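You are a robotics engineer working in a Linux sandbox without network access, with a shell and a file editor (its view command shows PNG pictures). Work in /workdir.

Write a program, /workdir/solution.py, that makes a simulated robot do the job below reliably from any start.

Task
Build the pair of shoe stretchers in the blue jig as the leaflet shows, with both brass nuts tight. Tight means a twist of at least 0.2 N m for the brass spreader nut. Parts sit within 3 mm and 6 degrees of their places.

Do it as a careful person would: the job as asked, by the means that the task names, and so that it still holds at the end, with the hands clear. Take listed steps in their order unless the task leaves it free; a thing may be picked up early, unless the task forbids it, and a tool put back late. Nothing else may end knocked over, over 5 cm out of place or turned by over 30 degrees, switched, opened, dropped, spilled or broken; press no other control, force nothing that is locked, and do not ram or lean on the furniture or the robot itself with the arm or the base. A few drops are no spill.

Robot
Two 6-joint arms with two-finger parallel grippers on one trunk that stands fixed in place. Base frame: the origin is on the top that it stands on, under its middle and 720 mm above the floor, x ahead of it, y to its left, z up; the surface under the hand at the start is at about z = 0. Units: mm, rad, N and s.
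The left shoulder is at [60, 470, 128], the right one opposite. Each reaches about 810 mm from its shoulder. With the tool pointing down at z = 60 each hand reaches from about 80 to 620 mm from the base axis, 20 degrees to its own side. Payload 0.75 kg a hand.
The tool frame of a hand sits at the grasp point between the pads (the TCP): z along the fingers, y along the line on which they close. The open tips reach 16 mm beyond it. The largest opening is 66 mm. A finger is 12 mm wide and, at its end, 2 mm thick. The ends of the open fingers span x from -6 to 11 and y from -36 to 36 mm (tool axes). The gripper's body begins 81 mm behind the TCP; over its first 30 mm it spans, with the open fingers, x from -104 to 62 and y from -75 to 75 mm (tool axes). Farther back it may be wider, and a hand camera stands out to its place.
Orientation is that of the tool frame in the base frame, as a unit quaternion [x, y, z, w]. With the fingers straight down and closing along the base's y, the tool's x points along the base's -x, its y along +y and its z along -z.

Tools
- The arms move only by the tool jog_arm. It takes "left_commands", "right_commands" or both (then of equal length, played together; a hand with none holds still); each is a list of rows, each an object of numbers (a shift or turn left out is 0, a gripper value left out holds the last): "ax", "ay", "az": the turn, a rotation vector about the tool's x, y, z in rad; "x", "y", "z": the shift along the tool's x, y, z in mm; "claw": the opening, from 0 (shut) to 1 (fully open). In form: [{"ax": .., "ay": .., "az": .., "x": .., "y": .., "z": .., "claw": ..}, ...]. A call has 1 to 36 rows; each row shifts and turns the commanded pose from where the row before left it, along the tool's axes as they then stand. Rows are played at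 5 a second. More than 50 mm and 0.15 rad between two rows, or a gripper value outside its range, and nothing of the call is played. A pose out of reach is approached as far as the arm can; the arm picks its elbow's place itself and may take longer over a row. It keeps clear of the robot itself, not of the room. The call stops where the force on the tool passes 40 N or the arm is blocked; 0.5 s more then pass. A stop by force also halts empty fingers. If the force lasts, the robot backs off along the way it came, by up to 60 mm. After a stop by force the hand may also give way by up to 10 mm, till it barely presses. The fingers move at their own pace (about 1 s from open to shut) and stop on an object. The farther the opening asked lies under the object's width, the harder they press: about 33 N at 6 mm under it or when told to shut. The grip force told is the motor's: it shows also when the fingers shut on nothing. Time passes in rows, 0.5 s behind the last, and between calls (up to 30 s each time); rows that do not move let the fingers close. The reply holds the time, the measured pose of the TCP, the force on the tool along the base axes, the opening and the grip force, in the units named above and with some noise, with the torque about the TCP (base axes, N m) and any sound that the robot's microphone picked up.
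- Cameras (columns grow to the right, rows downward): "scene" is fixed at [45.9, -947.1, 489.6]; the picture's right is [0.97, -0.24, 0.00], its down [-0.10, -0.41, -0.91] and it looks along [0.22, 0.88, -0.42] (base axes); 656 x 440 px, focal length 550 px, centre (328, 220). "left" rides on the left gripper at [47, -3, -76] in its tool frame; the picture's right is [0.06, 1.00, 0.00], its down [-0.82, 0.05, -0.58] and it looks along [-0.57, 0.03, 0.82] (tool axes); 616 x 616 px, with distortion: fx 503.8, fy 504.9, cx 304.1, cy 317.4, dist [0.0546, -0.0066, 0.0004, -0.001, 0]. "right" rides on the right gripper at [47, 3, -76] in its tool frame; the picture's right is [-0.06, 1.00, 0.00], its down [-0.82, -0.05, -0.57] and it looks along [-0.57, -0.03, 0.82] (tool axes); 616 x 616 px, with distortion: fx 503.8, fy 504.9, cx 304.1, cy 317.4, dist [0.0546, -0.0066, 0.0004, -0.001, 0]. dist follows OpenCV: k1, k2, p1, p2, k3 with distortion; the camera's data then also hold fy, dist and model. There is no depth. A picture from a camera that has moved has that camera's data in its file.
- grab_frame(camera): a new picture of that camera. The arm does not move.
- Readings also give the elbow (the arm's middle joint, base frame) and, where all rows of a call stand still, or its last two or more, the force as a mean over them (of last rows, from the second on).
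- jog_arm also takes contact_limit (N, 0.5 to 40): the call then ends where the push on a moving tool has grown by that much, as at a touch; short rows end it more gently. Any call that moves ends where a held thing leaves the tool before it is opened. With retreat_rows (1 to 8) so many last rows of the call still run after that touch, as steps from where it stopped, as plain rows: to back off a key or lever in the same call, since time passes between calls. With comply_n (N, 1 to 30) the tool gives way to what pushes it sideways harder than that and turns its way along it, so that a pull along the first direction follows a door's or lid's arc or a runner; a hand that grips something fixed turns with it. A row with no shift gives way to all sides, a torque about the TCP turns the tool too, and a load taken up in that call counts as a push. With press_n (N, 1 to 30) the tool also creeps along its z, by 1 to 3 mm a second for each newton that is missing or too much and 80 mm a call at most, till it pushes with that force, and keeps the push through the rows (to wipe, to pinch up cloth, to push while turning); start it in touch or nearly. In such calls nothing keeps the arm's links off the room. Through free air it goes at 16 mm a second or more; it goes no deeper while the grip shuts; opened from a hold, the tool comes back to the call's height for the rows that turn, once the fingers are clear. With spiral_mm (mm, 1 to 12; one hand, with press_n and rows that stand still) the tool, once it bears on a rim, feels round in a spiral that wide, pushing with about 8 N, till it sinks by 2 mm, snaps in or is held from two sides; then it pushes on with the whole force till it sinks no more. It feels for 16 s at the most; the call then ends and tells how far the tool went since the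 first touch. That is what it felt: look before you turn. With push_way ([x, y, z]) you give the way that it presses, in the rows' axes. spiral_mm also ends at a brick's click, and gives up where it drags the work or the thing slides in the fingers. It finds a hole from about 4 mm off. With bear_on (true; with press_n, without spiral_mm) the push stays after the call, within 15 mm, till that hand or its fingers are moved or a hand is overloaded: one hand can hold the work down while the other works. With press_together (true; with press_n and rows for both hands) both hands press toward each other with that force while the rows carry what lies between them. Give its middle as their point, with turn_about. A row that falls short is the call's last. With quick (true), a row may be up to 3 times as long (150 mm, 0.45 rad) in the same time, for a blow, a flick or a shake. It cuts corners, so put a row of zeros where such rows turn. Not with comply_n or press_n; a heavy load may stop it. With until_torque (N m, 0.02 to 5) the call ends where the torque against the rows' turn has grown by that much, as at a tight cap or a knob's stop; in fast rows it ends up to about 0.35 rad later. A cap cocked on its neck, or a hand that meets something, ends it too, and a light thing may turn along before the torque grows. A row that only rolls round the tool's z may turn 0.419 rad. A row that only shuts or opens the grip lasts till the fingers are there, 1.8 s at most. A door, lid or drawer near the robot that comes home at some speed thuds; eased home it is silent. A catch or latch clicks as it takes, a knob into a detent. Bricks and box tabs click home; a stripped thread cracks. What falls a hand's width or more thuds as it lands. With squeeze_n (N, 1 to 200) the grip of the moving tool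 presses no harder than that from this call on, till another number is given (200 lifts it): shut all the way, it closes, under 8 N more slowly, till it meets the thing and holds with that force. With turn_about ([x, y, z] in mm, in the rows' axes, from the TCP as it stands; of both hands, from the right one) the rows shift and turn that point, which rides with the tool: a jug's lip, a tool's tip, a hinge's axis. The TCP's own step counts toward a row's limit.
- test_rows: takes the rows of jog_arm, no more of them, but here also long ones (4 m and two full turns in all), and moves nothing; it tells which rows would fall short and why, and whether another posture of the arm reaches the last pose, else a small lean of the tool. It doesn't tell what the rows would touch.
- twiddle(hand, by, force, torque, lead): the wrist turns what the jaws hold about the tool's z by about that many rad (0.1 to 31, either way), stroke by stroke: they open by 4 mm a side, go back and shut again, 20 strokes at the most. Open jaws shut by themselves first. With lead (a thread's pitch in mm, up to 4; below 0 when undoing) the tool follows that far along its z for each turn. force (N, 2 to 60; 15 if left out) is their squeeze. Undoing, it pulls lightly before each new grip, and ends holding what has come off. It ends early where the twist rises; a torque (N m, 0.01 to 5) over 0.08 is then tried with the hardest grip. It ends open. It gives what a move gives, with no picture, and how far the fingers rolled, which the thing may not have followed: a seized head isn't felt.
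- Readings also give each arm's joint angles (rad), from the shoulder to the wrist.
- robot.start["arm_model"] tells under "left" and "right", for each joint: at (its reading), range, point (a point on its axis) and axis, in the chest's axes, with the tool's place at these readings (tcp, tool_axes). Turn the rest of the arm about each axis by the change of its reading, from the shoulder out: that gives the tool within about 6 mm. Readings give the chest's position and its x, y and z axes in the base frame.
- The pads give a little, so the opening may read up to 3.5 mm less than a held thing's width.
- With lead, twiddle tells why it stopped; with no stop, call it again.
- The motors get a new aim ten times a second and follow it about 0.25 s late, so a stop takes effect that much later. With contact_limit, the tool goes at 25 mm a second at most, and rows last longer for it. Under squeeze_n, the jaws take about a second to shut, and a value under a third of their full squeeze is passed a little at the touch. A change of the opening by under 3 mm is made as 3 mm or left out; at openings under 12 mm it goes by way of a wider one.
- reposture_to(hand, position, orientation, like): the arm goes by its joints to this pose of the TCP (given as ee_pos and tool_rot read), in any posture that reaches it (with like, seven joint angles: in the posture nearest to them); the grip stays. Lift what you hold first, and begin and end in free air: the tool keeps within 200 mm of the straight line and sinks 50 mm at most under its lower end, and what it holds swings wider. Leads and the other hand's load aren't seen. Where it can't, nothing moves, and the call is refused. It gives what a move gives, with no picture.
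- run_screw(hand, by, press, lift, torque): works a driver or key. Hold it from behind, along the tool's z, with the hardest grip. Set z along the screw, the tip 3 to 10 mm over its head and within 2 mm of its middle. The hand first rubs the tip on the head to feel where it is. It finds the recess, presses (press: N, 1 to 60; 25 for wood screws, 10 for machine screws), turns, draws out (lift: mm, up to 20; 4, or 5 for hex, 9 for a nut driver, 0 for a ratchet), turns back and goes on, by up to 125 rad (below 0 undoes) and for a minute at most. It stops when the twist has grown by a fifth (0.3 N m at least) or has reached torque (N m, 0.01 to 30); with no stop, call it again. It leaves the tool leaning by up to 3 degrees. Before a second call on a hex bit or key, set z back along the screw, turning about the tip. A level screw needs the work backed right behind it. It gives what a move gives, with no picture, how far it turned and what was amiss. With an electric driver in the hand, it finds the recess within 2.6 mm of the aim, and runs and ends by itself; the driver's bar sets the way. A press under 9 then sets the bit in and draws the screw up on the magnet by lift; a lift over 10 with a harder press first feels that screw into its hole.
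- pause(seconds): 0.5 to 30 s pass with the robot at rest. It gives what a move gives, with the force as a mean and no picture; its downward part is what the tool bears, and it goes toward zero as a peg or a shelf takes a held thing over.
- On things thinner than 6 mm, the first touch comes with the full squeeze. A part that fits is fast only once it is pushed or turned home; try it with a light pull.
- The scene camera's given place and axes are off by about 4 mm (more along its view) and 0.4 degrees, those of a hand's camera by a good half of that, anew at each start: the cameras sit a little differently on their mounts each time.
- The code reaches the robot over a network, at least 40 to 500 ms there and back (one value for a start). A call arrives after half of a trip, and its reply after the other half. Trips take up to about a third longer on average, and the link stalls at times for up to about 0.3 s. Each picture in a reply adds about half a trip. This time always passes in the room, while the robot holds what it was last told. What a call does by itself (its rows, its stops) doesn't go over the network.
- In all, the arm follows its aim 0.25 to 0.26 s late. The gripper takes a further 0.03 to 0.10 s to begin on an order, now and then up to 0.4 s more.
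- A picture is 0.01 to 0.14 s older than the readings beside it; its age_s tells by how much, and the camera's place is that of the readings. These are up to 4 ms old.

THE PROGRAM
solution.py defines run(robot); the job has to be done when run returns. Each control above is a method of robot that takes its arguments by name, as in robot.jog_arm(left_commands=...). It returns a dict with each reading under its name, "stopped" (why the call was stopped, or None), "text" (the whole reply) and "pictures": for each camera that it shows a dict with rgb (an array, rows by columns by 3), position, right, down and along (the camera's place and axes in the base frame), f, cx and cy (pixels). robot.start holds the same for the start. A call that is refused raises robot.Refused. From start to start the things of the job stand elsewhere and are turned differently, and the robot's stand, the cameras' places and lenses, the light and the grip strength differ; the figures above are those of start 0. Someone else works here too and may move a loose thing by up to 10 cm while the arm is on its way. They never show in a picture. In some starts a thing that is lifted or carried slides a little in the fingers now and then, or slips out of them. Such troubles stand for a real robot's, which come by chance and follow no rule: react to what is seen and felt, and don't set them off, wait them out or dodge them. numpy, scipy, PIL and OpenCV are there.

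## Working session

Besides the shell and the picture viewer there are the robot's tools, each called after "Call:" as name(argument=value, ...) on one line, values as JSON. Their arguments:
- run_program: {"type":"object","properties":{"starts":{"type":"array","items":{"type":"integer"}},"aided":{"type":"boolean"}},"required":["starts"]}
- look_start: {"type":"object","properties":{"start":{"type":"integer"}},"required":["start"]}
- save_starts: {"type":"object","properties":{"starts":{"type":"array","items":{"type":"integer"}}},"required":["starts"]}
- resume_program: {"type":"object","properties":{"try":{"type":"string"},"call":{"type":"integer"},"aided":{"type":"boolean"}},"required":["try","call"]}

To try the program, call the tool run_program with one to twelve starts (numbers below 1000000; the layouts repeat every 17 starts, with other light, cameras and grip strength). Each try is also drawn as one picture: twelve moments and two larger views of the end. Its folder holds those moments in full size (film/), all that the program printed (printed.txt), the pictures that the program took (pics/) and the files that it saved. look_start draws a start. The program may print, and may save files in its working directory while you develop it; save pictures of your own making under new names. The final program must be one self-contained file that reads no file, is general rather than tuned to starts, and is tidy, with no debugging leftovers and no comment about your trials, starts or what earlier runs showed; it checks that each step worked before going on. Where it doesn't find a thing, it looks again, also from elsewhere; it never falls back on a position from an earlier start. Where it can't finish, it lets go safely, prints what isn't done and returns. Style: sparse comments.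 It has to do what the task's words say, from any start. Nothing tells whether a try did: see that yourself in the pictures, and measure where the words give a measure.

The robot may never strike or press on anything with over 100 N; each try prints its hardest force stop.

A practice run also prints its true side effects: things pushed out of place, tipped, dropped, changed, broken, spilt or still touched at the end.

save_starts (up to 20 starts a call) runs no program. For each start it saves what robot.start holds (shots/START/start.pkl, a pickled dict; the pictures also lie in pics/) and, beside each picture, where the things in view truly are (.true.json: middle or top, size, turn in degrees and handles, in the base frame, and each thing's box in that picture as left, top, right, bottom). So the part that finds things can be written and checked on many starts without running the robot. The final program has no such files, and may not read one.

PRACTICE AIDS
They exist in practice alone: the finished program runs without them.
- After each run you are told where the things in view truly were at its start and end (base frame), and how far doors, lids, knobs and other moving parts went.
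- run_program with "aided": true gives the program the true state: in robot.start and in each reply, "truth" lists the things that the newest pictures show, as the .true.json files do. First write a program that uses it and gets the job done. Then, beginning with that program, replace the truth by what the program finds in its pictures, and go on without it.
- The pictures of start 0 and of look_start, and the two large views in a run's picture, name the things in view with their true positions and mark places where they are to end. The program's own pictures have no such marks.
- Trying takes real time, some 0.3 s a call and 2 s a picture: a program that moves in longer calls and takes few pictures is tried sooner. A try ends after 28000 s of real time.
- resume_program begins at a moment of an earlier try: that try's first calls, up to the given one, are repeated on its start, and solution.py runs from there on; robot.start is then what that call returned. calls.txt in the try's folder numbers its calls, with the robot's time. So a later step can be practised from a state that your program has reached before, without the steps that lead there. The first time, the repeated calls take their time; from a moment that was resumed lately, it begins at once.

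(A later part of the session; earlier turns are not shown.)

```bash
cd /workdir; cat my/src/a_geometry.py my/src/b_shapes.py my/src/c_arm.py; cat solution.py
```

```text
"""Builds the two shoe stretchers in the jig.

Each arm calibrates itself on the jig, finds the parts by fitting their outlines to its pictures, and sets
them in place in the leaflet's order. Lengths are in mm. The work frame has its origin on the table under the
middle of the jig, x toward the toe end and z up.
"""
import collections
import functools
import itertools

import cv2
import numpy as np
from scipy.spatial import ConvexHull
from scipy.spatial.transform import Rotation

cv2.setNumThreads(1)
X, Y, Z = np.eye(3)


def LOG(*a):
    pass


class Trouble(Exception):
    """A step went wrong and has to be tried again."""


# ---------------------------------------------------------------- poses

def make(position=(0, 0, 0), rotation=np.eye(3)):
    position, rotation = np.asarray(position, float), np.asarray(rotation, float)
    pose = np.zeros(np.broadcast_shapes(position.shape[:-1], rotation.shape[:-2]) + (4, 4))
    pose[..., :3, :3], pose[..., :3, 3], pose[..., 3, 3] = rotation, position, 1
    return pose


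def shift(x=0.0, y=0.0, z=0.0):
    return make((x, y, z))


def turn(axis, angle):
    angle = np.asarray(angle, float)[..., None, None]
    k = np.cross(np.eye(3), axis)
    return make(rotation=np.eye(3) + np.sin(angle) * k + (1 - np.cos(angle)) * (k @ k))


def inv(pose):
    back = np.swapaxes(pose[..., :3, :3], -1, -2)
    return make(-(back @ pose[..., :3, 3:])[..., 0], back)


def apply(pose, points):
    return points @ np.swapaxes(pose[..., :3, :3], -1, -2) + (pose[..., None, :3, 3] if pose.ndim > 2 else pose[:3, 3])


def exp6(twist):
    return make(twist[..., :3], Rotation.from_rotvec(twist[..., 3:]).as_matrix())


def log6(pose):
    return np.concatenate([pose[..., :3, 3], Rotation.from_matrix(pose[..., :3, :3]).as_rotvec()], -1)


def norm(v):
    return np.linalg.norm(v, axis=-1)


def unit(v):
    return v / norm(v)[..., None]


def stiffness(*sigmas):
    return np.diag(1 / np.array(sigmas, float) ** 2)


def degrees(start, stop, step):
    return np.radians(np.arange(start, stop + step / 2, step))


# ---------------------------------------------------------------- shapes

def box(x0, x1, y0, y1):
    return np.array([[x0, y0], [x1, y0], [x1, y1], [x0, y1]], float)


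def ring(x, y, radius, count=16):
    a = np.arange(count) * 2 * np.pi / count
    return np.c_[x + radius * np.cos(a), y + radius * np.sin(a)]


def rounded(x0, x1, y0, y1, radius):
    a = degrees(180, 270, 22.5)
    centres = box(x0 + radius, x1 - radius, y0 + radius, y1 - radius)
    return np.vstack([c + radius * np.c_[np.cos(a + k * np.pi / 2), np.sin(a + k * np.pi / 2)]
                      for k, c in enumerate(centres)])


def at(outline, *heights):
    return np.vstack([np.c_[outline, np.full(len(outline), float(z))] for z in heights])


def planes_of(points):
    return np.unique(np.round(ConvexHull(points).equations, 5), axis=0)


def outside(planes, points):
    """How far each point lies outside a convex solid, at least."""
    return (points @ planes[:, :3].T + planes[:, 3]).max(-1)


def skin(points, spacing):
    """Points spread over the hull of the given ones."""
    found = []
    for corners in points[ConvexHull(points).simplices]:
        n = int(norm(corners - np.roll(corners, 1, 0)).max() / spacing * 1.5) + 1
        i, j = np.triu_indices(n + 1)
        found.append(np.c_[i, j - i, n - j] / n @ corners)
    found = np.vstack([points] + found)
    return found[np.unique(np.round(found / spacing), axis=0, return_index=True)[1]]


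class Shape:
    """Convex solids together with the edges that can show in a picture."""

    def __init__(self):
        self.solids, self.corners, self.lines, self.holes = [], [], [], []

    def solid(self, points, sharp=50, drawn=True):
        hull = ConvexHull(points)
        self.solids.append(planes_of(points))
        self.corners.append(points[hull.vertices])
        normals = hull.equations[:, :3]
        for face, k in itertools.product(range(len(normals) if drawn else 0), range(3)):
            other, ends = hull.neighbors[face, k], points[np.delete(hull.simplices[face], k)]
            bend = normals[face] @ normals[other]
            if other > face and bend < 0.999999:
                self.line(*ends, normals[face], normals[other], bend < np.cos(np.radians(sharp)))
        return self

    def line(self, a, b, normal, other, sharp=True):
        stops = np.linspace(a, b, int(np.ceil(norm(b - a) / 12)) + 1)
        self.lines += [np.r_[p, q, normal, other, sharp] for p, q in zip(stops, stops[1:])]

    def loop(self, points, normal):
        for a, b in zip(points, np.roll(points, -1, 0)):
            self.line(a, b, normal, normal)
        return self

    def bore(self, x, y, radius, dark=False):
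        rim, planes = ring(x, y, radius), self.solids[0]
        upper = planes[planes[:, 2] > 0.05]
        top = (-(rim @ upper[:, :2].T + upper[:, 3]) / upper[:, 2]).min(1)
        if dark:
            self.holes += [(np.array([x, y, top.mean()]), Z, radius), (np.array([x, y, 0]), -Z, radius)]
        return self.loop(np.c_[rim, top], Z).loop(at(rim, 0), -Z)

    def edges(self):
        return np.array(self.lines)

    def hull(self):
        points = np.vstack(self.corners)
        return points[ConvexHull(points).vertices]

    def middle(self):
        return (self.hull.min(0) + self.hull.max(0)) / 2

    def radius(self):
        return norm(self.hull - self.middle).max()

    def surface(self):
        return np.vstack([skin(points, 3.0) for points in self.corners])

    def sparse(self):
        return skin(self.hull, 8.0)

    def envelope(self):
        ways = unit(np.array([v for v in itertools.product((-2, -1, 0, 1, 2), repeat=3) if np.gcd.reduce(v) == 1]))
        return np.c_[ways, -(ways @ self.hull.T).max(1)]

    def hides(self, eye, points):
        hidden = np.zeros(len(points), bool)
        for planes in self.solids:
            a = planes[:, :3] @ eye + planes[:, 3] + 0.25
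            b = points @ planes[:, :3].T + planes[:, 3] + 0.25
            t = a / np.where(a == b, 1e-9, a - b)
            enter = np.where((a > 0) & (b <= 0), t, 0).max(1)
            leave = np.where((a <= 0) & (b > 0), t, 1).min(1)
            hidden |= (enter < leave) & ~((a > 0) & (b > 0)).any(1)
        return hidden


def spine_shape():
    shape = Shape().solid(at(rounded(0.3, 57.7, -14.7, 14.7, 4.5), 0, 4))
    shape.solid(at(rounded(132.3, 205.7, -29.7, 29.7, 4.5), 0, 4))
    for x in (52.3, 133.3):
        shape.solid(at(box(x, x + 4.2, -13.5, 13.5), 3, 21))
    for y in (-8, 8):
        shape.solid(at(ring(y, 15.1, 3.9, 20), 55.5, 134.3)[:, [2, 0, 1]])
    for x, y, top in ((10, 0, 30), (35, 0, 30), (158, -25, 30), (158, 25, 30), (196, -23, 24), (196, 23, 24)):
        shape.solid(np.vstack([at(ring(x, y, 3), 3, top - 2.5), at(ring(x, y, 1.5), top + 0.3)]))
    return shape.solid(at(ring(170, 0, 3), 3, 56.8))


def toe_shape(hand):
    section = np.array([(0, 0), (.9, 0), (.97, .2), (1, .33), (.96, .58), (.86, .76), (.66, .93), (.45, .99), (0, 1)])
    stations = ((0, 28.9, 33.4), (17.8, 32.5, 33.4), (44.1, 33, 33.3), (61.1, 30.65, 29.6), (76.7, 26.4, 24.5),
                (89.7, 20.2, 19.3), (100, 12, 14.2), (105.2, 3.7, 9.25))
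    points = np.vstack([at(section * [hand * width, height], x)[:, [2, 0, 1]] for x, width, height in stations])
    return Shape().solid(points).bore(18, 15 * hand, 3.5, True).bore(56, 13 * hand, 3.5, True)


def heel_shape():
    a, points = degrees(-90, 90, 15), []
    for z, half, length, bend in ((0, 20.45, 52.2, 31.5), (5.3, 22.15, 54.7, 34.4), (23, 22, 54.8, 34.8),
                                  (37.5, 19.75, 52, 32.7), (42, 16.75, 48, 29.2)):
        back = np.c_[-bend - (length - bend) * np.cos(a), half * np.sin(a)]
        points.append(at(np.vstack([back, [[0, half], [0, -half]]]), z))
    return Shape().solid(np.vstack(points)).bore(-15.1, 0, 3.5, True).bore(-40.1, 0, 3.5, True)


def wedge_shape():
    shape = Shape().solid(at(rounded(-15, 15, -19.9, 19.9, 5), 18.2, 26.9))
    shape.solid(np.vstack([at(box(-15, 15, -6.5, 6.5), 0), at(box(-15, 15, -9.55, 9.55), 18.6)]))
    return shape.bore(0, 0, 3.6)


def nut_shape():
    return Shape().solid(at(ring(0, 0, 12.8, 32), 0, 11.9)).bore(0, 0, 3.1)


TABLE, MAT, JIG_TOP, POCKET_FLOOR, STATION, TABLE_EDGE = 0.7, 11.0, 25.0, 21.0, 55.0, 525.0
JIG_RIM = rounded(-135, 135, -104.9, 104.9, 7.8)
JIG = Shape().solid(at(JIG_RIM, MAT, JIG_TOP), sharp=180)


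def bench_shape():
    shape = Shape().solid(at(JIG_RIM, MAT, JIG_TOP), drawn=False).loop(at(JIG_RIM, JIG_TOP), Z)
    for y, (x0, x1, half) in itertools.product((-STATION, STATION), ((12.4, 88.95, 31.25), (-119.55, -59.1, 16.25))):
        rim = at(box(x0, x1, y - half, y + half), JIG_TOP)
        for a, b, wall in zip(rim, np.roll(rim, -1, 0), (Y, -X, -Y, X)):
            shape.line(a, b, wall, Z)
    return shape.loop(at(box(-146.4, 146.1, -416.6, 416.6), MAT - 0.25), Z)


BENCH = bench_shape()
PEGS = Shape().solid(at(ring(0, 365, 2.7, 8), MAT, 23)).solid(at(ring(75, 365, 2.7, 8), MAT, 23))
BOARD = at(box(-150, 150, -420, 420), -50, MAT)

MAX_OPENING, FINGERTIP, PAD_MIDDLE = 66.0, 16.0, 2.5
FINGER = np.vstack([at(box(-3.5, 8.5, 0, 2), 16), at(box(-25, 30, 1, 23), -44), at(box(-19, 24, 1, 25), -74)])
HAND_BODY = [at(box(-22, 27, -76, 76), -72, -98), at(box(25, 62, -14, 14), -63, -90),
             at(box(-108, -22, -23, 23), -80, -128), at(box(-32, 32, -42, 42), -95, -230)]


def fingers(opening):
    return [(FINGER + Y * opening / 2) * [1, side, 1] for side in (-1, 1)]


# ---------------------------------------------------------------- arms

UPPER_ARM, FOREARM, HAND = np.array([59.55, 0, 300]), 300.0, 199.75
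LOWEST = np.array([-2.95, -1.72, 0.42, -2.9, 0.3, -2.93])
HIGHEST = np.array([2.95, 1.15, 2.95, 2.9, 2.1, 2.93])
PLAY = np.array([5.5, 12, 11, 4, 3, 8]) / 1000
TRAVEL = np.array([2, 2, 1.5, 1, 1, 0.7])
DOWN = turn(Y, np.pi)
CALIBRATION_PRIOR = stiffness(*[0.04] * 6, 30, 30, 6, 0.008, 0.008, 0.06, *[2.5] * 3, *[0.005] * 3)
VIEW_NOISE = np.diag(np.array([0.3] * 3 + [0.001] * 3) ** 2)


def forward(q, side):
    """The tool's pose seen from the shoulder."""
    q = np.moveaxis(q, -1, 0)
    return (turn(Z, -side * q[0]) @ turn(Y, q[1]) @ make(UPPER_ARM) @ turn(Y, q[2]) @ shift(z=FOREARM)
            @ turn(Z, -side * q[3]) @ turn(Y, q[4]) @ shift(z=HAND) @ turn(Z, -side * q[5]))


def inverse(pose, side):
    wrist = pose[..., :3, 3] - HAND * pose[..., :3, 2]
    heading, upper = np.arctan2(wrist[..., 1], wrist[..., 0]), norm(UPPER_ARM)
    bend = np.arccos(np.clip((norm(wrist) ** 2 - upper ** 2 - FOREARM ** 2) / (2 * upper * FOREARM), -1, 1))
    crook = np.arctan2(UPPER_ARM[0], UPPER_ARM[2])
    lean = (np.arctan2(norm(wrist[..., :2]), wrist[..., 2]) - crook
            - np.arctan2(FOREARM * np.sin(bend), upper + FOREARM * np.cos(bend)))
    m = inv(turn(Z, heading) @ turn(Y, lean + bend + crook)) @ pose
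    return np.stack([-side * heading, lean, bend + crook, -side * np.arctan2(m[..., 1, 2], m[..., 0, 2]),
                     np.arccos(np.clip(m[..., 2, 2], -1, 1)), -side * np.arctan2(m[..., 2, 1], -m[..., 2, 0])], -1)


def camera_pose(picture):
    axes = np.array([picture['right'], picture['down'], picture['along']]).T
    return make(picture['position'], Rotation.from_matrix(axes).as_matrix())


class Arm:
    """One arm. Its joint offsets, its place and its camera's mount are learnt from pictures of the bench."""

    def __init__(self, robot, name):
        self.robot, self.name, self.side = robot, name, 1 if name == 'left' else -1
        reply = robot.pause(seconds=1)
        angles = np.delete(reply[name + '_joint angles'], 2)
        self.shoulder = np.array(reply[name + '_ee_pos']) - forward(angles, self.side)[:3, 3]
        self.read(reply)
        self.lead = np.zeros(6)
        self.base = make(self.shoulder)
        self.first = self.picture()
        self.mount = inv(self.base @ forward(self.q, self.side)) @ camera_pose(self.first)
        self.errors, self.spread, self.sightings = np.zeros(18), np.linalg.inv(CALIBRATION_PRIOR), []
        self.load, self.mat_tones, self.mat = None, [], np.zeros(3, np.float32)

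    def read(self, reply):
        pose = forward(np.delete(reply[self.name + '_joint angles'], 2), self.side)
        pose[:3, 3] = reply[self.name + '_ee_pos'] - self.shoulder
        self.q, self.opening = inverse(pose, self.side), reply[self.name + '_gripper_width']
        return reply

    def call(self, control, **arguments):
        return self.read(getattr(self.robot, control)(**arguments))

    def picture(self):
        return self.robot.grab_frame(camera=self.name)['pictures'][self.name]

    def joints_at(self, picture):
        return inverse(make(-self.shoulder) @ camera_pose(picture) @ inv(self.mount), self.side)

    @property
    def root(self):
        return self.base @ exp6(self.errors[6:12])

    @property
    def eye(self):
        return self.mount @ exp6(self.errors[12:])

    def tool(self, q=None):
        return self.root @ forward((self.q if q is None else q) + self.errors[:6], self.side)

    def solve(self, pose):
        """Joint readings for tool poses, and how far they keep from the joints' limits."""
        q = inverse(inv(self.root) @ pose, self.side) - self.errors[:6]
        low, high = np.minimum(q, q + self.errors[:6]), np.maximum(q, q + self.errors[:6])
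        return q, np.minimum(low - LOWEST, HIGHEST - high).min(-1)

    def camera_model(self, q):
        """Camera poses at these readings, and their change with each calibration value."""
        e = (self.errors + np.vstack([np.zeros(18), np.eye(18) * 1e-5]))
        poses = ((self.base @ exp6(e[:, 6:12])) @ forward(q[:, None] + e[:, :6], self.side)
                 @ (self.mount @ exp6(e[:, 12:])))
        change = log6((inv(poses[:, :1]) @ poses[:, 1:]).reshape(-1, 4, 4)).reshape(-1, 18, 6) / 1e-5
        return poses[:, 0], np.swapaxes(change, 1, 2)

    def doubt(self, cameras, jacobians):
        """The covariance of these camera poses, and how many pixels the bench may seem out of place from them."""
        spread = jacobians @ self.spread @ np.swapaxes(jacobians, 1, 2) + VIEW_NOISE
        sigma = np.sqrt(np.diagonal(spread, axis1=1, axis2=2))
        angle = sigma[:, 3:5].max(1) + sigma[:, :3].max(1) / np.maximum(cameras[:, 2, 3] - MAT, 60)
        return spread, 2 * self.first['f'] * angle

    def learn(self, q, camera, information):
        weight = np.linalg.inv(np.linalg.inv(information + 1e-6 * np.eye(6)) + VIEW_NOISE)
        self.sightings.append((q, camera, weight))
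        q, cameras, weights = map(np.array, zip(*self.sightings))
        trust = np.ones(len(q))
        for _ in range(4):
            poses, jacobian = self.camera_model(q)
            miss = log6(inv(poses) @ cameras)
            weighted = np.swapaxes(jacobian, 1, 2) @ weights * trust[:, None, None]
            self.spread = np.linalg.inv(CALIBRATION_PRIOR + (weighted @ jacobian).sum(0))
            step = self.spread @ (np.einsum('nij,nj->i', weighted, miss) - CALIBRATION_PRIOR @ self.errors)
            self.errors = self.errors + step
            miss -= jacobian @ step
            trust = 1 / (1 + np.einsum('ni,nij,nj->n', miss, weights, miss) / 25)

    def jog(self, rows, **options):
        return self.call('jog_arm', **{self.name + '_commands': rows}, **options)

    def follow(self, path, opening=None, pace=45.0, touching=False):
        """Go through joint readings, leading each moving joint by the play that its friction causes."""
        aim, lead, run = self.q.copy(), self.lead.copy(), np.zeros(6)
        command, rows = aim + lead, []
        for q in path:
            move = np.where(np.abs(q - aim) > 0.0008, q - aim, 0)
            lead, run = np.where(move, np.sign(move) * PLAY, lead), np.where(move * run < 0, 0, run) + move
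            aim = aim + move
            for count in itertools.count(int(np.abs(move).max() / 0.2) + 1):
                poses = forward(np.linspace(command, aim + lead, count + 1), self.side)
                steps = log6(inv(poses[:-1]) @ poses[1:])
                if norm(steps[:, :3]).max() <= pace and norm(steps[:, 3:]).max() <= 0.145:
                    break
            rows += [dict(zip(('x', 'y', 'z', 'ax', 'ay', 'az'), map(float, step))) for step in steps]
            command = aim + lead
        if opening is not None:
            rows[0]['claw'] = float(np.clip(opening / MAX_OPENING, 0, 1))
        for first in range(0, len(rows), 36):
            reply = self.jog(rows[first:first + 36])
            if reply['stopped'] or 'out of reach' in reply['text']:
                self.lead = np.zeros(6)
                raise Trouble(f'the {self.name} arm was stopped on its way')
        self.lead = command - self.q
        if not touching:
            self.lead = np.clip(self.lead + np.clip(np.abs(run) / 0.015, 0, 1) * (lead - self.lead), -PLAY, PLAY)

    def glide(self, target, step=12.0, **options):
        """Go in a straight line."""
        start = self.tool()
        twist = log6(inv(start) @ target)
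        count = int(max(norm(twist[:3]) / step, norm(twist[3:]) / 0.1)) + 1
        path, margin = self.solve(start @ exp6(np.linspace(0, twist, count + 1)[1:]))
        if margin.min() < -0.1 or np.abs(np.diff([self.q, *path], axis=0)).max() > 1:
            raise Trouble(f'the {self.name} arm cannot go that way')
        self.follow(path, **options)

    def settle(self, target, up, points, tolerance, opening=None, tries=5):
        """Come down onto a pose, again and again till these points of the tool's frame are where they should be."""
        path = self.solve(make(np.linspace(18, 0, 7)[:, None] * up) @ target)[0]
        for _ in range(tries):
            self.follow(path, opening)
            miss = apply(self.tool(), points) - apply(target, points)
            LOG('settle', (self.q - path[-1]) * 1000, miss.ravel())
            if norm(miss * [1, 1, 0.4]).max() < tolerance:
                break

    def grip(self, opening):
        self.jog([{'claw': float(np.clip(opening / MAX_OPENING, 0, 1))}])


import sys; sys.path.insert(0,'/workdir/my')
from dev import *
from sol import *
def run(robot):
    arms=[Arm(robot,'left'),Arm(robot,'right')]
    for a in arms: a.follow([Cell.rest(a)],30)
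    rng=np.random.default_rng(1); R=[]
    for arm in arms:
        s=arm.side
        for pi,P in enumerate((shift(400,s*55,110)@DOWN, shift(375,-s*25,110)@turn(Y,-.26)@DOWN)):
            if pi==1 and s==1: continue
            q0=arm.solve(P)[0]; arm.follow([q0])
            T=arm.tool(); r=arm.call('reposture_to',hand=arm.name,position=T[:3,3].tolist(),orientation=Rotation.from_matrix(T[:3,:3]).as_quat().tolist())
            cmd=[arm.q.copy()]
            def go(path):
                poses=forward(np.array([cmd[0],*path]),s); steps=log6(inv(poses[:-1])@poses[1:])
                arm.jog([dict(zip(('x','y','z','ax','ay','az'),map(float,st))) for st in steps]); cmd[0]=np.array(path[-1])
            go(np.linspace(cmd[0],q0,4)[1:])
            up=arm.solve(shift(z=18)@P)[0]-q0; allj=np.array([1,-1,-1,1,1,1.])
            pats={'v3':(up,6),'v9':(up,2),'v18':(up,1),'a25/3':(allj*.025+allj*PLAY,3),'a25/1':(allj*.025+allj*PLAY,1),'a45/2':(allj*.045+allj*PLAY,2),'a45/1':(allj*.04+allj*PLAY,1)}
            for name,(d,n) in pats.items():
                for k in range(8):
                    q=q0+rng.uniform(-.004,.004,6)
                    lead=np.sign(d)*PLAY if name[0]=='v' else 0
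                    if name[0]=='v': dd=d+2*lead*(np.abs(d)>.003); path=[q+dd,q+dd]+[q+d*t for t in np.linspace(1,0,n+1)[1:]]
                    else: path=[q+d,q+d]+[q+d*t for t in np.linspace(1,0,n+1)[1:]]
                    go(path); a=arm.q.copy()
                    if k%4==3: arm.call('pause',seconds=1.5)
                    R.append((arm.name,pi,name,q,a,arm.q.copy()))
            arm.lead=np.zeros(6)
        arm.follow([Cell.rest(arm)])
    pickle.dump(R,open('R.pkl','wb'))
```

```bash
cd /workdir; cat my/src/d_vision.py my/src/e_parts.py
```

```text
# ---------------------------------------------------------------- pictures

@functools.lru_cache
def lens_maps(f, fy, cx, cy, distortion, size):
    given, ideal = (np.array([[f, 0, cx], [0, v, cy], [0, 0, 1]]) for v in (fy, f))
    return cv2.initUndistortRectifyMap(given, np.array(distortion, float), None, ideal, size, cv2.CV_32FC1)


def sample(image, pixels):
    pixels = pixels.astype(np.float32)
    return cv2.remap(image, pixels[..., 0], pixels[..., 1], cv2.INTER_LINEAR, borderMode=cv2.BORDER_REPLICATE)


class View:
    """A hand camera's picture, free of distortion, with the fingers masked out."""

    def __init__(self, arm, picture):
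        self.focal, self.centre = picture['f'], np.array([picture['cx'], picture['cy']])
        self.size = picture['rgb'].shape[1::-1]
        maps = lens_maps(self.focal, picture['fy'], *self.centre, tuple(picture['dist']), self.size)
        self.image = cv2.GaussianBlur(cv2.remap(picture['rgb'], *maps, cv2.INTER_CUBIC), (0, 0), 0.7)
        self.arm, self.q, self.opening, self.sighting = arm, arm.joints_at(picture), arm.opening, None
        self.update()

    def update(self):
        self.pose = self.arm.tool(self.q) @ self.arm.eye
        if self.sighting:
            _, camera, weight = self.sighting
            self.pose = self.pose @ exp6(VIEW_NOISE @ weight @ log6(inv(self.pose) @ camera))
        self.tool = self.pose @ inv(self.arm.eye)
        hidden = np.zeros(self.size[::-1], np.uint8)
        for finger in fingers(self.opening):
            cv2.fillConvexPoly(hidden, cv2.convexHull(self.project(apply(self.tool, finger)).astype(np.int32)), 1)
        doubt = np.sqrt(np.diag(self.arm.spread)[12:14].max())
        hidden = cv2.dilate(hidden, np.ones((int(9 + 10 * doubt),) * 2, np.uint8))
        self.free = np.pad(hidden[14:-14, 14:-14] == 0, 14)

    def project(self, points):
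        local = (points - self.pose[:3, 3]) @ self.pose[:3, :3]
        return local[..., :2] / np.maximum(local[..., 2:], 5) * self.focal + self.centre

    def rays(self, pixels):
        flat = (pixels - self.centre) / self.focal
        return unit(np.concatenate([flat, np.ones_like(flat[..., :1])], -1)) @ self.pose[:3, :3].T

    def on_plane(self, pixels, height):
        rays = self.rays(pixels)
        return self.pose[:3, 3] + rays * (height - self.pose[2, 3]) / np.minimum(rays[..., 2:], -0.05)

    def sees(self, points):
        cells = np.clip(np.round(self.project(points)), 0, np.array(self.size) - 1).astype(int)
        return self.free[cells[..., 1], cells[..., 0]] & ((points - self.pose[:3, 3]) @ self.pose[:3, 2] > 15)

    def blueness(self):
        light = np.log(self.image + np.float32(8))
        return cv2.GaussianBlur(light[..., 2] - light[..., 0], (0, 0), 1)

    def tones(self, points):
        """Redness, brightness and blueness where these points show."""
        light = np.log(sample(self.image, self.project(points)) + np.float32(4))
        return light - light[..., 1:2] * np.float32([1, 0, 1])

    def evidence(self, points, tint):
        """From -1 to 1, whether the points show in this tint; 0 where they are unseen or lost in glare."""
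        tones = self.tones(points)
        red, bright, blue = np.moveaxis(tones - self.arm.mat, -1, 0)
        glare = np.clip((tones[..., 1] + np.maximum(tones[..., 0], 0) - np.log(236)) / 0.04, 0, 1)
        pale = np.minimum((blue + 0.11) / 0.04, (0.2 - red) / 0.04)
        grey = np.minimum(pale, (red - 0.035) / 0.02)
        white = np.minimum(pale, (bright - min(0.5, np.log(235) - self.arm.mat[1])) / 0.05)
        cedar = (red + 0.45 * blue - 0.185) / 0.04
        value = {'cedar': cedar, 'steel': np.maximum(grey, white),
                 'brass': np.maximum((-blue - 1.3 * red - 0.14) / 0.06, white),
                 'black': np.maximum(np.minimum(grey, (-0.15 - bright) / 0.1), np.minimum((-1.1 - bright) / 0.2, -cedar)),
                 'table': np.minimum(np.minimum(red - 0.12, -0.1 - blue) / 0.02, -cedar)}[tint]
        lowest = -1 if tint == 'black' else glare - 1
        return (np.clip(value, lowest, 1) * (self.sees(points) & ~self.covered(points))).astype(np.float32)

    def cover(self, things, furniture):
        """Leave out what these shapes hide, and what lies beyond the table."""
        pixels = np.stack(np.meshgrid(*[np.arange(3.5, n, 8) for n in self.size]), -1)
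        points = self.on_plane(pixels.reshape(-1, 2), 1)
        off = furniture.hides(self.pose[:3, 3], points) | (np.abs(points[:, 1]) > TABLE_EDGE) | (np.abs(points[:, 0]) > 370)
        self.known = cv2.resize(off.reshape(pixels.shape[:2]).astype(np.uint8), self.size)
        for shape, pose in things:
            if (apply(pose, shape.middle) - self.pose[:3, 3]) @ self.pose[:3, 2] > 0:
                for corners in shape.corners:
                    cv2.fillConvexPoly(self.known, cv2.convexHull(self.project(apply(pose, corners)).astype(np.int32)), 1)
        self.known = cv2.dilate(self.known, np.ones((5, 5), np.uint8))

    def covered(self, points):
        return sample(self.known, self.project(points)) > 0

    def outline(self, shape, pose, blockers=(), step=4):
        """Visible points on the shape's edges, with their pixels and the edges' outward normals."""
        eye, edges = apply(inv(pose), self.pose[:3, 3]), shape.edges
        toward = unit(eye - edges[:, :3])
        front, other = (toward * edges[:, 6:9]).sum(1), (toward * edges[:, 9:12]).sum(1)
        edges = edges[(front * other < 0) | (edges[:, 12] > 0) & (np.minimum(front, other) > 0.15)]
        ends = apply(pose, edges[:, :6].reshape(-1, 3))
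        near = self.sees(ends).reshape(-1, 2).any(1)
        if not near.any():
            return np.zeros((0, 3)), np.zeros((0, 2)), np.zeros((0, 2))
        edges, (a, b) = edges[near], np.swapaxes(self.project(ends).reshape(-1, 2, 2)[near], 0, 1)
        length = norm(b - a) + 1e-9
        total = np.r_[0, np.cumsum(length)]
        along = np.arange(step / 2, total[-1], step)
        i = np.searchsorted(total, along) - 1
        t = ((along - total[i]) / length[i])[:, None]
        local = edges[i, :3] * (1 - t) + edges[i, 3:6] * t
        points = apply(pose, local)
        pixels, normals = self.project(points), (b - a)[i][:, ::-1] * [1, -1] / length[i, None]
        outward = self.project(apply(pose, local + 0.2 * (edges[i, 6:9] + edges[i, 9:12]))) - pixels
        normals *= np.where((outward * normals).sum(1) < 0, -1, 1)[:, None]
        shown = self.sees(points) & ~shape.hides(eye, local)
        for blocker, place in blockers:
            back = inv(place)
            origin, ray = apply(back, self.pose[:3, 3]), unit(points - self.pose[:3, 3]) @ place[:3, :3]
            close = shown & (norm(np.cross(blocker.middle - origin, ray)) < blocker.radius)
            if close.any():
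                shown[close] = ~blocker.hides(origin, apply(back, points[close]))
        return points[shown], pixels[shown], normals[shown]

    def nearest_edges(self, pixels, normals, span, mask=None):
        """Offsets along the normals to the likeliest edge, and how distinct each is."""
        reach = np.arange(-int(span) - 2, int(span) + 3.0)
        line = pixels[:, None] + normals[:, None] * reach[:, None]
        aside = normals[:, None, ::-1] * [1.2, -1.2]
        profile = sum(sample(self.image if mask is None else mask, line + k * aside) / 3 for k in (-1, 0, 1))
        slope = (profile[:, 2:] - profile[:, :-2]) / 2
        slope = norm(slope) if mask is None else np.maximum(-slope, 0)
        peaks = (slope[:, 1:-1] >= slope[:, :-2]) & (slope[:, 1:-1] > slope[:, 2:])
        k = (peaks * np.sqrt(slope[:, 1:-1]) * np.exp(-1.5 * (reach[2:-2] / span) ** 2)).argmax(1)
        rows = np.arange(len(k))
        before, top, after = (slope[rows, k + i] for i in range(3))
        weight = peaks[rows, k] * np.clip(top / 3 - 0.4, 0, 1)
        offset = reach[k + 2] + 0.5 * (before - after) / np.minimum(before - 2 * top + after, -1e-6)
        return np.where(weight > 0, offset, 0), weight

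    def nearest_holes(self, shape, pose, span):
        """The shape's open holes, the pixel offsets to the likeliest dark spot near each, and how distinct that is."""
        for middle, normal, radius in shape.holes:
            point = apply(pose, middle)
            toward = self.pose[:3, 3] - point
            if unit(toward) @ pose[:3, :3] @ normal > 0.5 and self.sees(point + at(ring(0, 0, radius, 4), 0)).all():
                cell = radius * self.focal / norm(toward) / 4
                half = int(min(span / cell, 16))
                offsets = np.moveaxis(np.mgrid[-half - 12:half + 13, -half - 12:half + 13], 0, -1) * cell
                light = np.log(sample(self.image, self.project(point) + offsets)[..., 0] + np.float32(8))
                darkness = (cv2.GaussianBlur(light, (0, 0), 5) - cv2.GaussianBlur(light, (0, 0), 2.2))[12:-12, 12:-12]
                offsets = offsets[12:-12, 12:-12]
                best = np.unravel_index((darkness * np.exp(-0.7 * (norm(offsets) / span) ** 2)).argmax(), darkness.shape)
                yield point, offsets[best], np.clip(darkness[best] / 0.15 - 1, 0, 1)

    def pull(self, points, normals):
        """How far each point's pixel moves along its normal when the point moves."""
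        local = (points - self.pose[:3, 3]) @ self.pose[:3, :3]
        depth = local[:, 2:]
        return np.c_[normals, -(normals * local[:, :2]).sum(1, keepdims=True) / depth] * self.focal / depth \
            @ self.pose[:3, :3].T


def align(shape, pose, views, spans, prior, pivot=None, blockers=(), mask=None):
    """Move a shape onto the edges in the pictures. Gives its pose, the share of edges found and the information."""
    pivot = make(apply(pose, shape.middle)) if pivot is None else pivot
    start, total = inv(pivot) @ pose, np.eye(4)
    for span in spans:
        rows = []
        for view in views:
            points, pixels, normals = view.outline(shape, pose, blockers, 4 if span < 6 else 6)
            if len(points):
                found = np.c_[points, normals, np.column_stack(view.nearest_edges(pixels, normals, span, mask)), np.ones(len(points))]
                for point, offset, distinct in view.nearest_holes(shape, pose, 3 * span) if span > 4 else ():
                    found = np.vstack([found] + [[*point, *way, offset @ way, 150 * distinct, 4] for way in np.eye(2)])
                pull = view.pull(found[:, :3], found[:, 3:5]) @ pivot[:3, :3]
                rows.append(np.c_[pull, np.cross(apply(inv(pivot), found[:, :3]), pull), found[:, 5:]])
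        if sum(map(len, rows)) < 12:
            return pose, 0.0, np.zeros((6, 6))
        rows = np.vstack(rows)
        jacobian, offset, distinct = rows[:, :6] / rows[:, 8:], rows[:, 6] / rows[:, 8], rows[:, 7]
        step, scale, gone = np.zeros(6), max(span / 2, 0.6), log6(total)
        for _ in range(6):
            weighted = jacobian.T * distinct / (1 + ((offset - jacobian @ step) / scale) ** 2) ** 2 / (2 * scale) ** 2
            information = weighted @ jacobian
            step = np.linalg.solve(information + prior, weighted @ offset - prior @ gone)
            scale = max(scale * 0.75, span / 8, 0.6)
        total = exp6(step) @ total
        pose = pivot @ total @ start
    return pose, (distinct / (1 + (offset - jacobian @ step) ** 4)).mean(), information


def find_jig(view):
    """The pose of the blue rectangle that the picture shows, or None."""
    cells = np.stack(np.meshgrid(np.arange(20, 700, 4.0), np.arange(-400, 400, 4.0), indexing='ij'), -1)
    points = np.dstack([cells, np.full(cells.shape[:2], JIG_TOP)])
    seen = view.sees(points).astype(np.float32)
    blue = sample(view.blueness(), view.project(points)) * seen
    offsets = np.stack(np.meshgrid(*[np.arange(-216, 217, 4.0)] * 2, [0.0], indexing='ij'), -1)[:, :, 0]
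    best = (0.12, None)
    for yaw in degrees(-30, 30, 3):
        beyond = (np.abs(apply(turn(Z, -yaw), offsets)[..., :2]) - JIG_RIM.max(0)).max(-1)
        inner, outer = (beyond < 0).astype(np.float32), ((beyond > 0) & (beyond < 30)).astype(np.float32)
        (a, count), (b, rim) = ([cv2.filter2D(m, -1, k, borderType=0) for m in (blue, seen)] for k in (inner, outer))
        contrast = (a / (count + 1) - b / (rim + 1)) * (count > 0.6 * inner.sum()) * (rim > 0.4 * outer.sum())
        peak = np.unravel_index(contrast.argmax(), contrast.shape)
        if contrast[peak] > best[0]:
            best = (contrast[peak], shift(*cells[peak]) @ turn(Z, yaw))
    return best[1]


def calibrate(view, blockers):
    """Teach the arm what the bench's edges in this picture tell."""
    arm, pose = view.arm, np.eye(4)
    (spread,), (span,) = arm.doubt(*arm.camera_model(view.q[None]))
    prior = np.linalg.inv(spread * 4)
    if span > 12:
        blue, probes = view.blueness(), at(np.mgrid[-120:121:20, -240:241:20].reshape(2, -1).T, JIG_TOP)
        probes = probes[view.sees(probes)]
        on, off = np.abs(probes[:, 1]) < 90, np.abs(probes[:, 1]) > 120
        if min(on.sum(), off.sum()) < 12:
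            return False
        values = sample(blue, view.project(probes)[None])[0]
        level = (np.percentile(values[on], 60) + np.percentile(values[off], 65)) / 2
        mask = cv2.GaussianBlur(np.clip((blue - level) * 800 + 50, 0, 100), (0, 0), 1)
        pose = align(JIG, pose, [view], np.geomspace(min(span, 60), 6, 6), prior, view.pose, blockers, mask)[0]
    pivot = view.pose
    pose, score, information = align(BENCH, pose, [view], (min(span, 5), 3, 2.5), prior, pivot, blockers)
    if score < (0.75 if span > 8 else 0.55):
        return False
    arm.learn(view.q, inv(pose) @ pivot, information)
    view.sighting = arm.sightings[-1]
    view.update()
    probes = at(np.mgrid[-130:131:30, 125:400:30].reshape(2, -1).T * [1, arm.side], MAT)
    if view.sees(probes).any():
        arm.mat_tones.append(view.tones(probes[None])[0, view.sees(probes)])
        arm.mat = np.median(np.vstack(arm.mat_tones), 0)
    return True


# ---------------------------------------------------------------- finding the parts

class Kind:
    """A sort of part. Its holds are (closing axis, width, depths of the fingertips, {place: how little it is liked})."""

    def __init__(self, name, shape, tint, weight_at, seat, entry, holds, twins=np.eye(4)[None]):
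        self.name, self.shape, self.tint, self.weight_at = name, shape, tint, np.array(weight_at, float)
        self.seat, self.entry, self.holds, self.twins = seat, entry, holds, twins

    def grips(self):
        """Poses of the tool in the part's frame, with their widths and costs."""
        found = []
        for axis, width, depths, places in self.holds:
            along = X if axis[2] else -Z
            frame = make(rotation=np.column_stack([np.cross(axis, along), axis, along]))
            for (place, cost), depth, angle, flip in itertools.product(places.items(), depths, degrees(0, 345, 15), (0, np.pi)):
                grip = (make(place) @ frame @ turn(Y, angle) @ turn(Z, flip)
                        @ shift(0 if self is NUT else -PAD_MIDDLE, 0, depth - FINGERTIP))
                if hand_distance(apply(inv(grip), self.shape.surface), width) > -0.7:
                    found.append((grip, width, cost + 0.15 * (max(depths) - depth)))
        return tuple(map(np.array, zip(*found)))

    def stances(self):
        """The part's poses at rest on a level top, under its centre of mass, with the angle that would tip each."""
        points = self.shape.hull - self.weight_at
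        planes = planes_of(points)
        found = []
        for plane in planes[np.argsort(-planes[:, 3])]:
            down = plane[:3]
            if all(down @ pose[2, :3] > -0.9 for pose, _ in found):
                upright = make(rotation=Rotation.align_vectors([-Z], [down])[0].as_matrix())
                standing = apply(upright, points)
                foot = standing[standing[:, 2] < plane[3] + 0.2, :2]
                room = -ConvexHull(foot, qhull_options='QJ').equations[:, 2].max()
                if room > 0.5:
                    found.append((shift(z=-plane[3]) @ upright @ make(-self.weight_at), np.arctan2(room, -plane[3])))
        return found


class Part:
    def __init__(self, kind, pose):
        self.kind, self.shape, self.pose, self.station, self.examined = kind, kind.shape, pose, None, False

    @property
    def points(self):
        return apply(self.pose, self.shape.surface)

    @property
    def place(self):
        return apply(self.pose, self.shape.middle)


def toe_kind(name, hand):
    return Kind(name, toe_shape(hand), 'cedar', (44, 14 * hand, 14), shift(140, 10 * hand, 4), 26.3, [
        (Y, 32.8, (0, 3, 6), {(x, 16.4 * hand, 12): abs(x - 32) / 25 for x in (14, 18, 22, 32, 42, 52)}),
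        (Z, 33.4, (0, 4), {(x, 9 * hand, 16.7): 0.5 for x in (14, 28, 42)})])


SPINE = Kind('spine', spine_shape(), 'steel', (121, 0, 9), shift(-118.3, 0, POCKET_FLOOR), JIG_TOP - POCKET_FLOOR, [
    (Y, 23.8, (5, 8), {(x, 0, 15): (120 - x) / 10 for x in (104, 108, 112, 116, 120)})])
LEFT_TOE, RIGHT_TOE = toe_kind('left toe half', 1), toe_kind('right toe half', -1)
HEEL = Kind('heel block', heel_shape(), 'cedar', (-25, 0, 20), shift(50.1, 0, 4), 26.3, [
    (Y, 44.4, (2, 6), {(x, 0, z): abs(x + 22) / 20 + (z - 14) / 30 for x in (-12, -22, -30) for z in (14, 22)}),
    (X, 54.8, (2, 6), {(-27.4, 0, z): 1.5 for z in (14, 22)}),
    (Z, 42.0, (5,), {(x, y, 21): 0.5 for x in (-12, -24, -34) for y in (-8, 0, 8)})])
WEDGE = Kind('wedge', wedge_shape(), 'black', (0, 0, 16.8), shift(170, 0, 19.2), 37.6, [
    (X, 30.0, (3, 7), {(0, 0, 10): 0.2, (0, 0, 16): 0, (0, 0, 22): 0.3}),
    (Y, 39.8, (0, 2, 5), {(x, 0, 22.5): 0.4 for x in (-5, 0, 5)})], turn(Z, degrees(0, 180, 180)))
NUT = Kind('nut', nut_shape(), 'brass', (0, 0, 6), shift(170, 0, 46.1), 10.7, [
    (axis, 25.6, (1.5, 3), {(0, 0, 5.95): 0}) for axis in np.pad(ring(0, 0, 1, 12)[:6], ((0, 0), (0, 1)))],
    np.concatenate([turn(Z, degrees(0, 15, 15)) @ flip for flip in (np.eye(4), shift(z=11.9) @ turn(X, np.pi))]))
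KINDS = (SPINE, LEFT_TOE, RIGHT_TOE, HEEL, WEDGE, NUT)


def ground(points):
    x, y = np.abs(points[..., 0]), np.abs(points[..., 1])
    return np.where((x < 135) & (y < 105), JIG_TOP, np.where((x < 150) & (y < 420), MAT, TABLE))


def hover(shape, pose):
    points = apply(pose, shape.sparse)
    return (points[..., 2] - ground(points)).min(-1)


def silhouette(view, shape, pose, screen, cell, half):
    """What the shape hides of a square that lies in the xy plane of a screen's frame."""
    image, back = np.zeros((2 * half + 1,) * 2, np.float32), inv(screen)
    eye = apply(back, view.pose[:3, 3])
    for corners in shape.corners:
        rays = apply(back @ pose, corners) - eye
        flat = (eye[:2] - rays[:, :2] * eye[2] / np.minimum(rays[:, 2:], -1)) / cell + half
        cv2.fillConvexPoly(image, cv2.convexHull((flat[:, ::-1] * 16).astype(np.int32)), 1, shift=4)
    return image


def square(screen, cell, half):
    return apply(screen, np.dstack([*np.mgrid[-half:half + 1, -half:half + 1] * cell, np.zeros((2 * half + 1,) * 2)]))


def best_views(views, place, radius, count):
    """The pictures that show a place best, from different sides."""
    around = place + at(ring(0, 0, radius, 12), 0) * np.array([1, 0.4])[:, None, None]
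    ways = np.array([view.pose[:3, 3] - place for view in views]).reshape(-1, 3)
    shown = np.array([(view.sees(around) & ~view.covered(around)).mean() for view in views])
    worth, chosen = shown ** 2 * (shown > 0.3) * (unit(ways)[:, 2] > 0.5) / np.sqrt(norm(ways) + 100), []
    while len(chosen) < count and worth.any():
        i = worth.argmax()
        chosen.append(views[i])
        worth = worth * np.minimum(1, 0.3 + 2 * norm(unit(ways) - unit(ways[i])))
        worth[i] = 0
    return chosen


def overlap(kind, pose, views):
    """How well the shape's silhouette agrees with the area of its colour."""
    cell, inside, whole = kind.shape.radius / 45, 0.0, 1.0
    for view in views:
        screen = make(apply(pose, kind.shape.middle), view.pose[:3, :3]) @ DOWN
        evidence = view.evidence(square(screen, cell, 62), kind.tint)
        shade = silhouette(view, kind.shape, pose, screen, cell, 62)
        rim = cv2.dilate(shade, np.ones((int(10 / cell),) * 2)) - shade
        inside += (shade * np.maximum(evidence, 0)).sum()
        whole += (shade * np.abs(evidence) + rim * np.maximum(evidence, 0)).sum()
    return inside / whole


LOOSE, LEVEL = stiffness(8, 8, 5, 0.2, 0.2, 0.3), stiffness(8, 8, 0.1, 0.003, 0.003, 0.3)


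def refine(kind, pose, views, blockers, prior=LOOSE, spans=(8, 8, 5, 5, 3, 2.5), pivot=None):
    """The pose that fits the pictures, near a given one, and a score of up to 1 for it."""
    if kind is SPINE and prior is LOOSE:
        pose, spans = align(kind.shape, pose, views, spans[:-2], LEVEL, blockers=blockers)[0], spans[-3:]
    pose, share, _ = align(kind.shape, pose, views, spans, prior, pivot, blockers)
    return pose, (share + overlap(kind, pose, views)) / 2


def guesses(kind, place, views, attitudes, count):
    """The poses near a place whose silhouettes cover the part's colour best."""
    shape = kind.shape
    cell, half, reach = shape.radius / (36 if kind is SPINE else 18), 46 if kind is SPINE else 24, 26 if kind is SPINE else 12
    maps = [view.evidence(square(make(place), cell, half + reach), kind.tint) for view in views]
    poses = make(place) @ attitudes @ make(-shape.middle)
    poses[:, 2, 3] -= hover(shape, poses)
    poses[:, 2, 3] = np.maximum(poses[:, 2, 3], place[2] - 15 - apply(poses, shape.middle[None])[:, 0, 2] + poses[:, 2, 3])
    scores = []
    for pose in poses:
        match = sum(cv2.matchTemplate(evidence, silhouette(view, shape, pose, make(place), cell, half), cv2.TM_CCORR)
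                    for view, evidence in zip(views, maps))
        pose[:2, 3] += (np.array(np.unravel_index(match.argmax(), match.shape)) - reach) * cell
        scores.append(match.max() * cell ** 2)
    chosen = []
    for i in np.argsort(scores)[::-1]:
        if all(apart(kind, poses[i], other)[1] > 8 / shape.radius + 0.1 for _, other in chosen):
            chosen.append((scores[i], poses[i]))
            if len(chosen) == count:
                break
    return chosen


def apart(kind, a, b):
    """The distance and the angle between two poses of a part, up to its symmetry."""
    distance = norm(apply(a, kind.shape.middle) - apply(b, kind.shape.middle))
    if kind is NUT:
        return distance, np.arccos(min(abs(a[:3, 2] @ b[:3, 2]), 1))
    cosine = (np.einsum('ij,nij->n', b[:3, :3], (a @ kind.twins)[:, :3, :3]).max() - 1) / 2
    return distance, np.arccos(np.clip(cosine, -1, 1))


def identify(tint, place, views, blockers):
    """The part that best explains a patch of colour, with its score."""
    kinds = [kind for kind in KINDS if kind.tint == tint]
    views = best_views(views, place, kinds[0].shape.radius * 0.8, 4)
    random, best, found = np.random.default_rng(len(blockers)), (0.0, None), []
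    for stage in range(3 if views else 0):
        earlier, found = found, []
        for kind in kinds:
            if stage == 1:
                near = [pose for _, pose, other in earlier[:4] if other is kind]
                attitudes = [exp6(np.c_[np.zeros((100, 3)), random.normal(0, 0.03 if kind is SPINE else 0.22, (100, 3))]) @ pose
                             for pose in near]
            elif stage == 2 and kind is not SPINE:
                attitudes = [make(rotation=Rotation.random(1000, random).as_matrix())]
            else:
                attitudes = [turn(Z, degrees(0, 355, 5 if kind is SPINE else 10)) @ pose
                             for pose, _ in (kind.stances[:1] if kind is SPINE and stage == 0 else kind.stances[:6])]
            if attitudes:
                attitudes = make(rotation=np.concatenate(attitudes)[:, :3, :3])
                found += [(*guess, kind) for guess in guesses(kind, place, views[:3], attitudes, 4)]
        found.sort(key=lambda guess: -guess[0])
        for cover, pose, kind in found:
            if cover > max(0.8 * found[0][0], 100):
                pose, score = refine(kind, pose, views, blockers)
                score -= 0.02 * max(-hover(kind.shape, pose) - 1, 0)
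                best = max(best, (score, Part(kind, pose)), key=lambda option: option[0])
        if best[0] > GOOD[tint] or best[0] < POOR:
            break
    return best


GOOD, POOR, FAIR = {'cedar': 0.87, 'steel': 0.78, 'black': 0.8, 'brass': 0.83}, 0.5, 0.68


def discover(views, parts, furniture, places):
    """Add to the parts whatever else the pictures show over these places, given as a grid."""
    for tint in ('cedar', 'steel', 'black', 'brass'):
        tried, misses, changed = np.zeros(places.shape[:2], bool), 0, True
        while misses < 3:
            blockers = [(part.shape, part.pose) for part in parts]
            if changed:
                for view in views:
                    view.cover(blockers, furniture)
                maps = np.array([agreement(views, places + Z * height, tint) - height / 500 for height in HEIGHTS])
            level, *cell = np.unravel_index((maps * ~tried).argmax(), maps.shape)
            if (maps * ~tried).max() < 0.3:
                break
            place = places[tuple(cell)] + Z * HEIGHTS[level]
            score, part = identify(tint, place, views, blockers)
            changed = score > FAIR
            tried |= norm((places - place)[..., :2]) < (12 if changed else 30)
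            LOG(tint, place, round(maps[level, cell[0], cell[1]], 2), round(score, 2), part and part.kind.name)
            if changed:
                parts.append(part)
            else:
                misses += 1


def agreement(views, points, tint):
    """How far all pictures agree that there is something of this tint at each point."""
    votes = np.array([view.evidence(points, tint) for view in views])
    agreed = np.where(votes > 0, votes, 2 * votes).sum(0) / (np.abs(votes).sum(0) + 0.4)
    return cv2.GaussianBlur(np.maximum(agreed, 0), (0, 0), {'brass': 1.3, 'black': 1.7}.get(tint, 2.5))


HEIGHTS = (7, 20, 35, 50)
```

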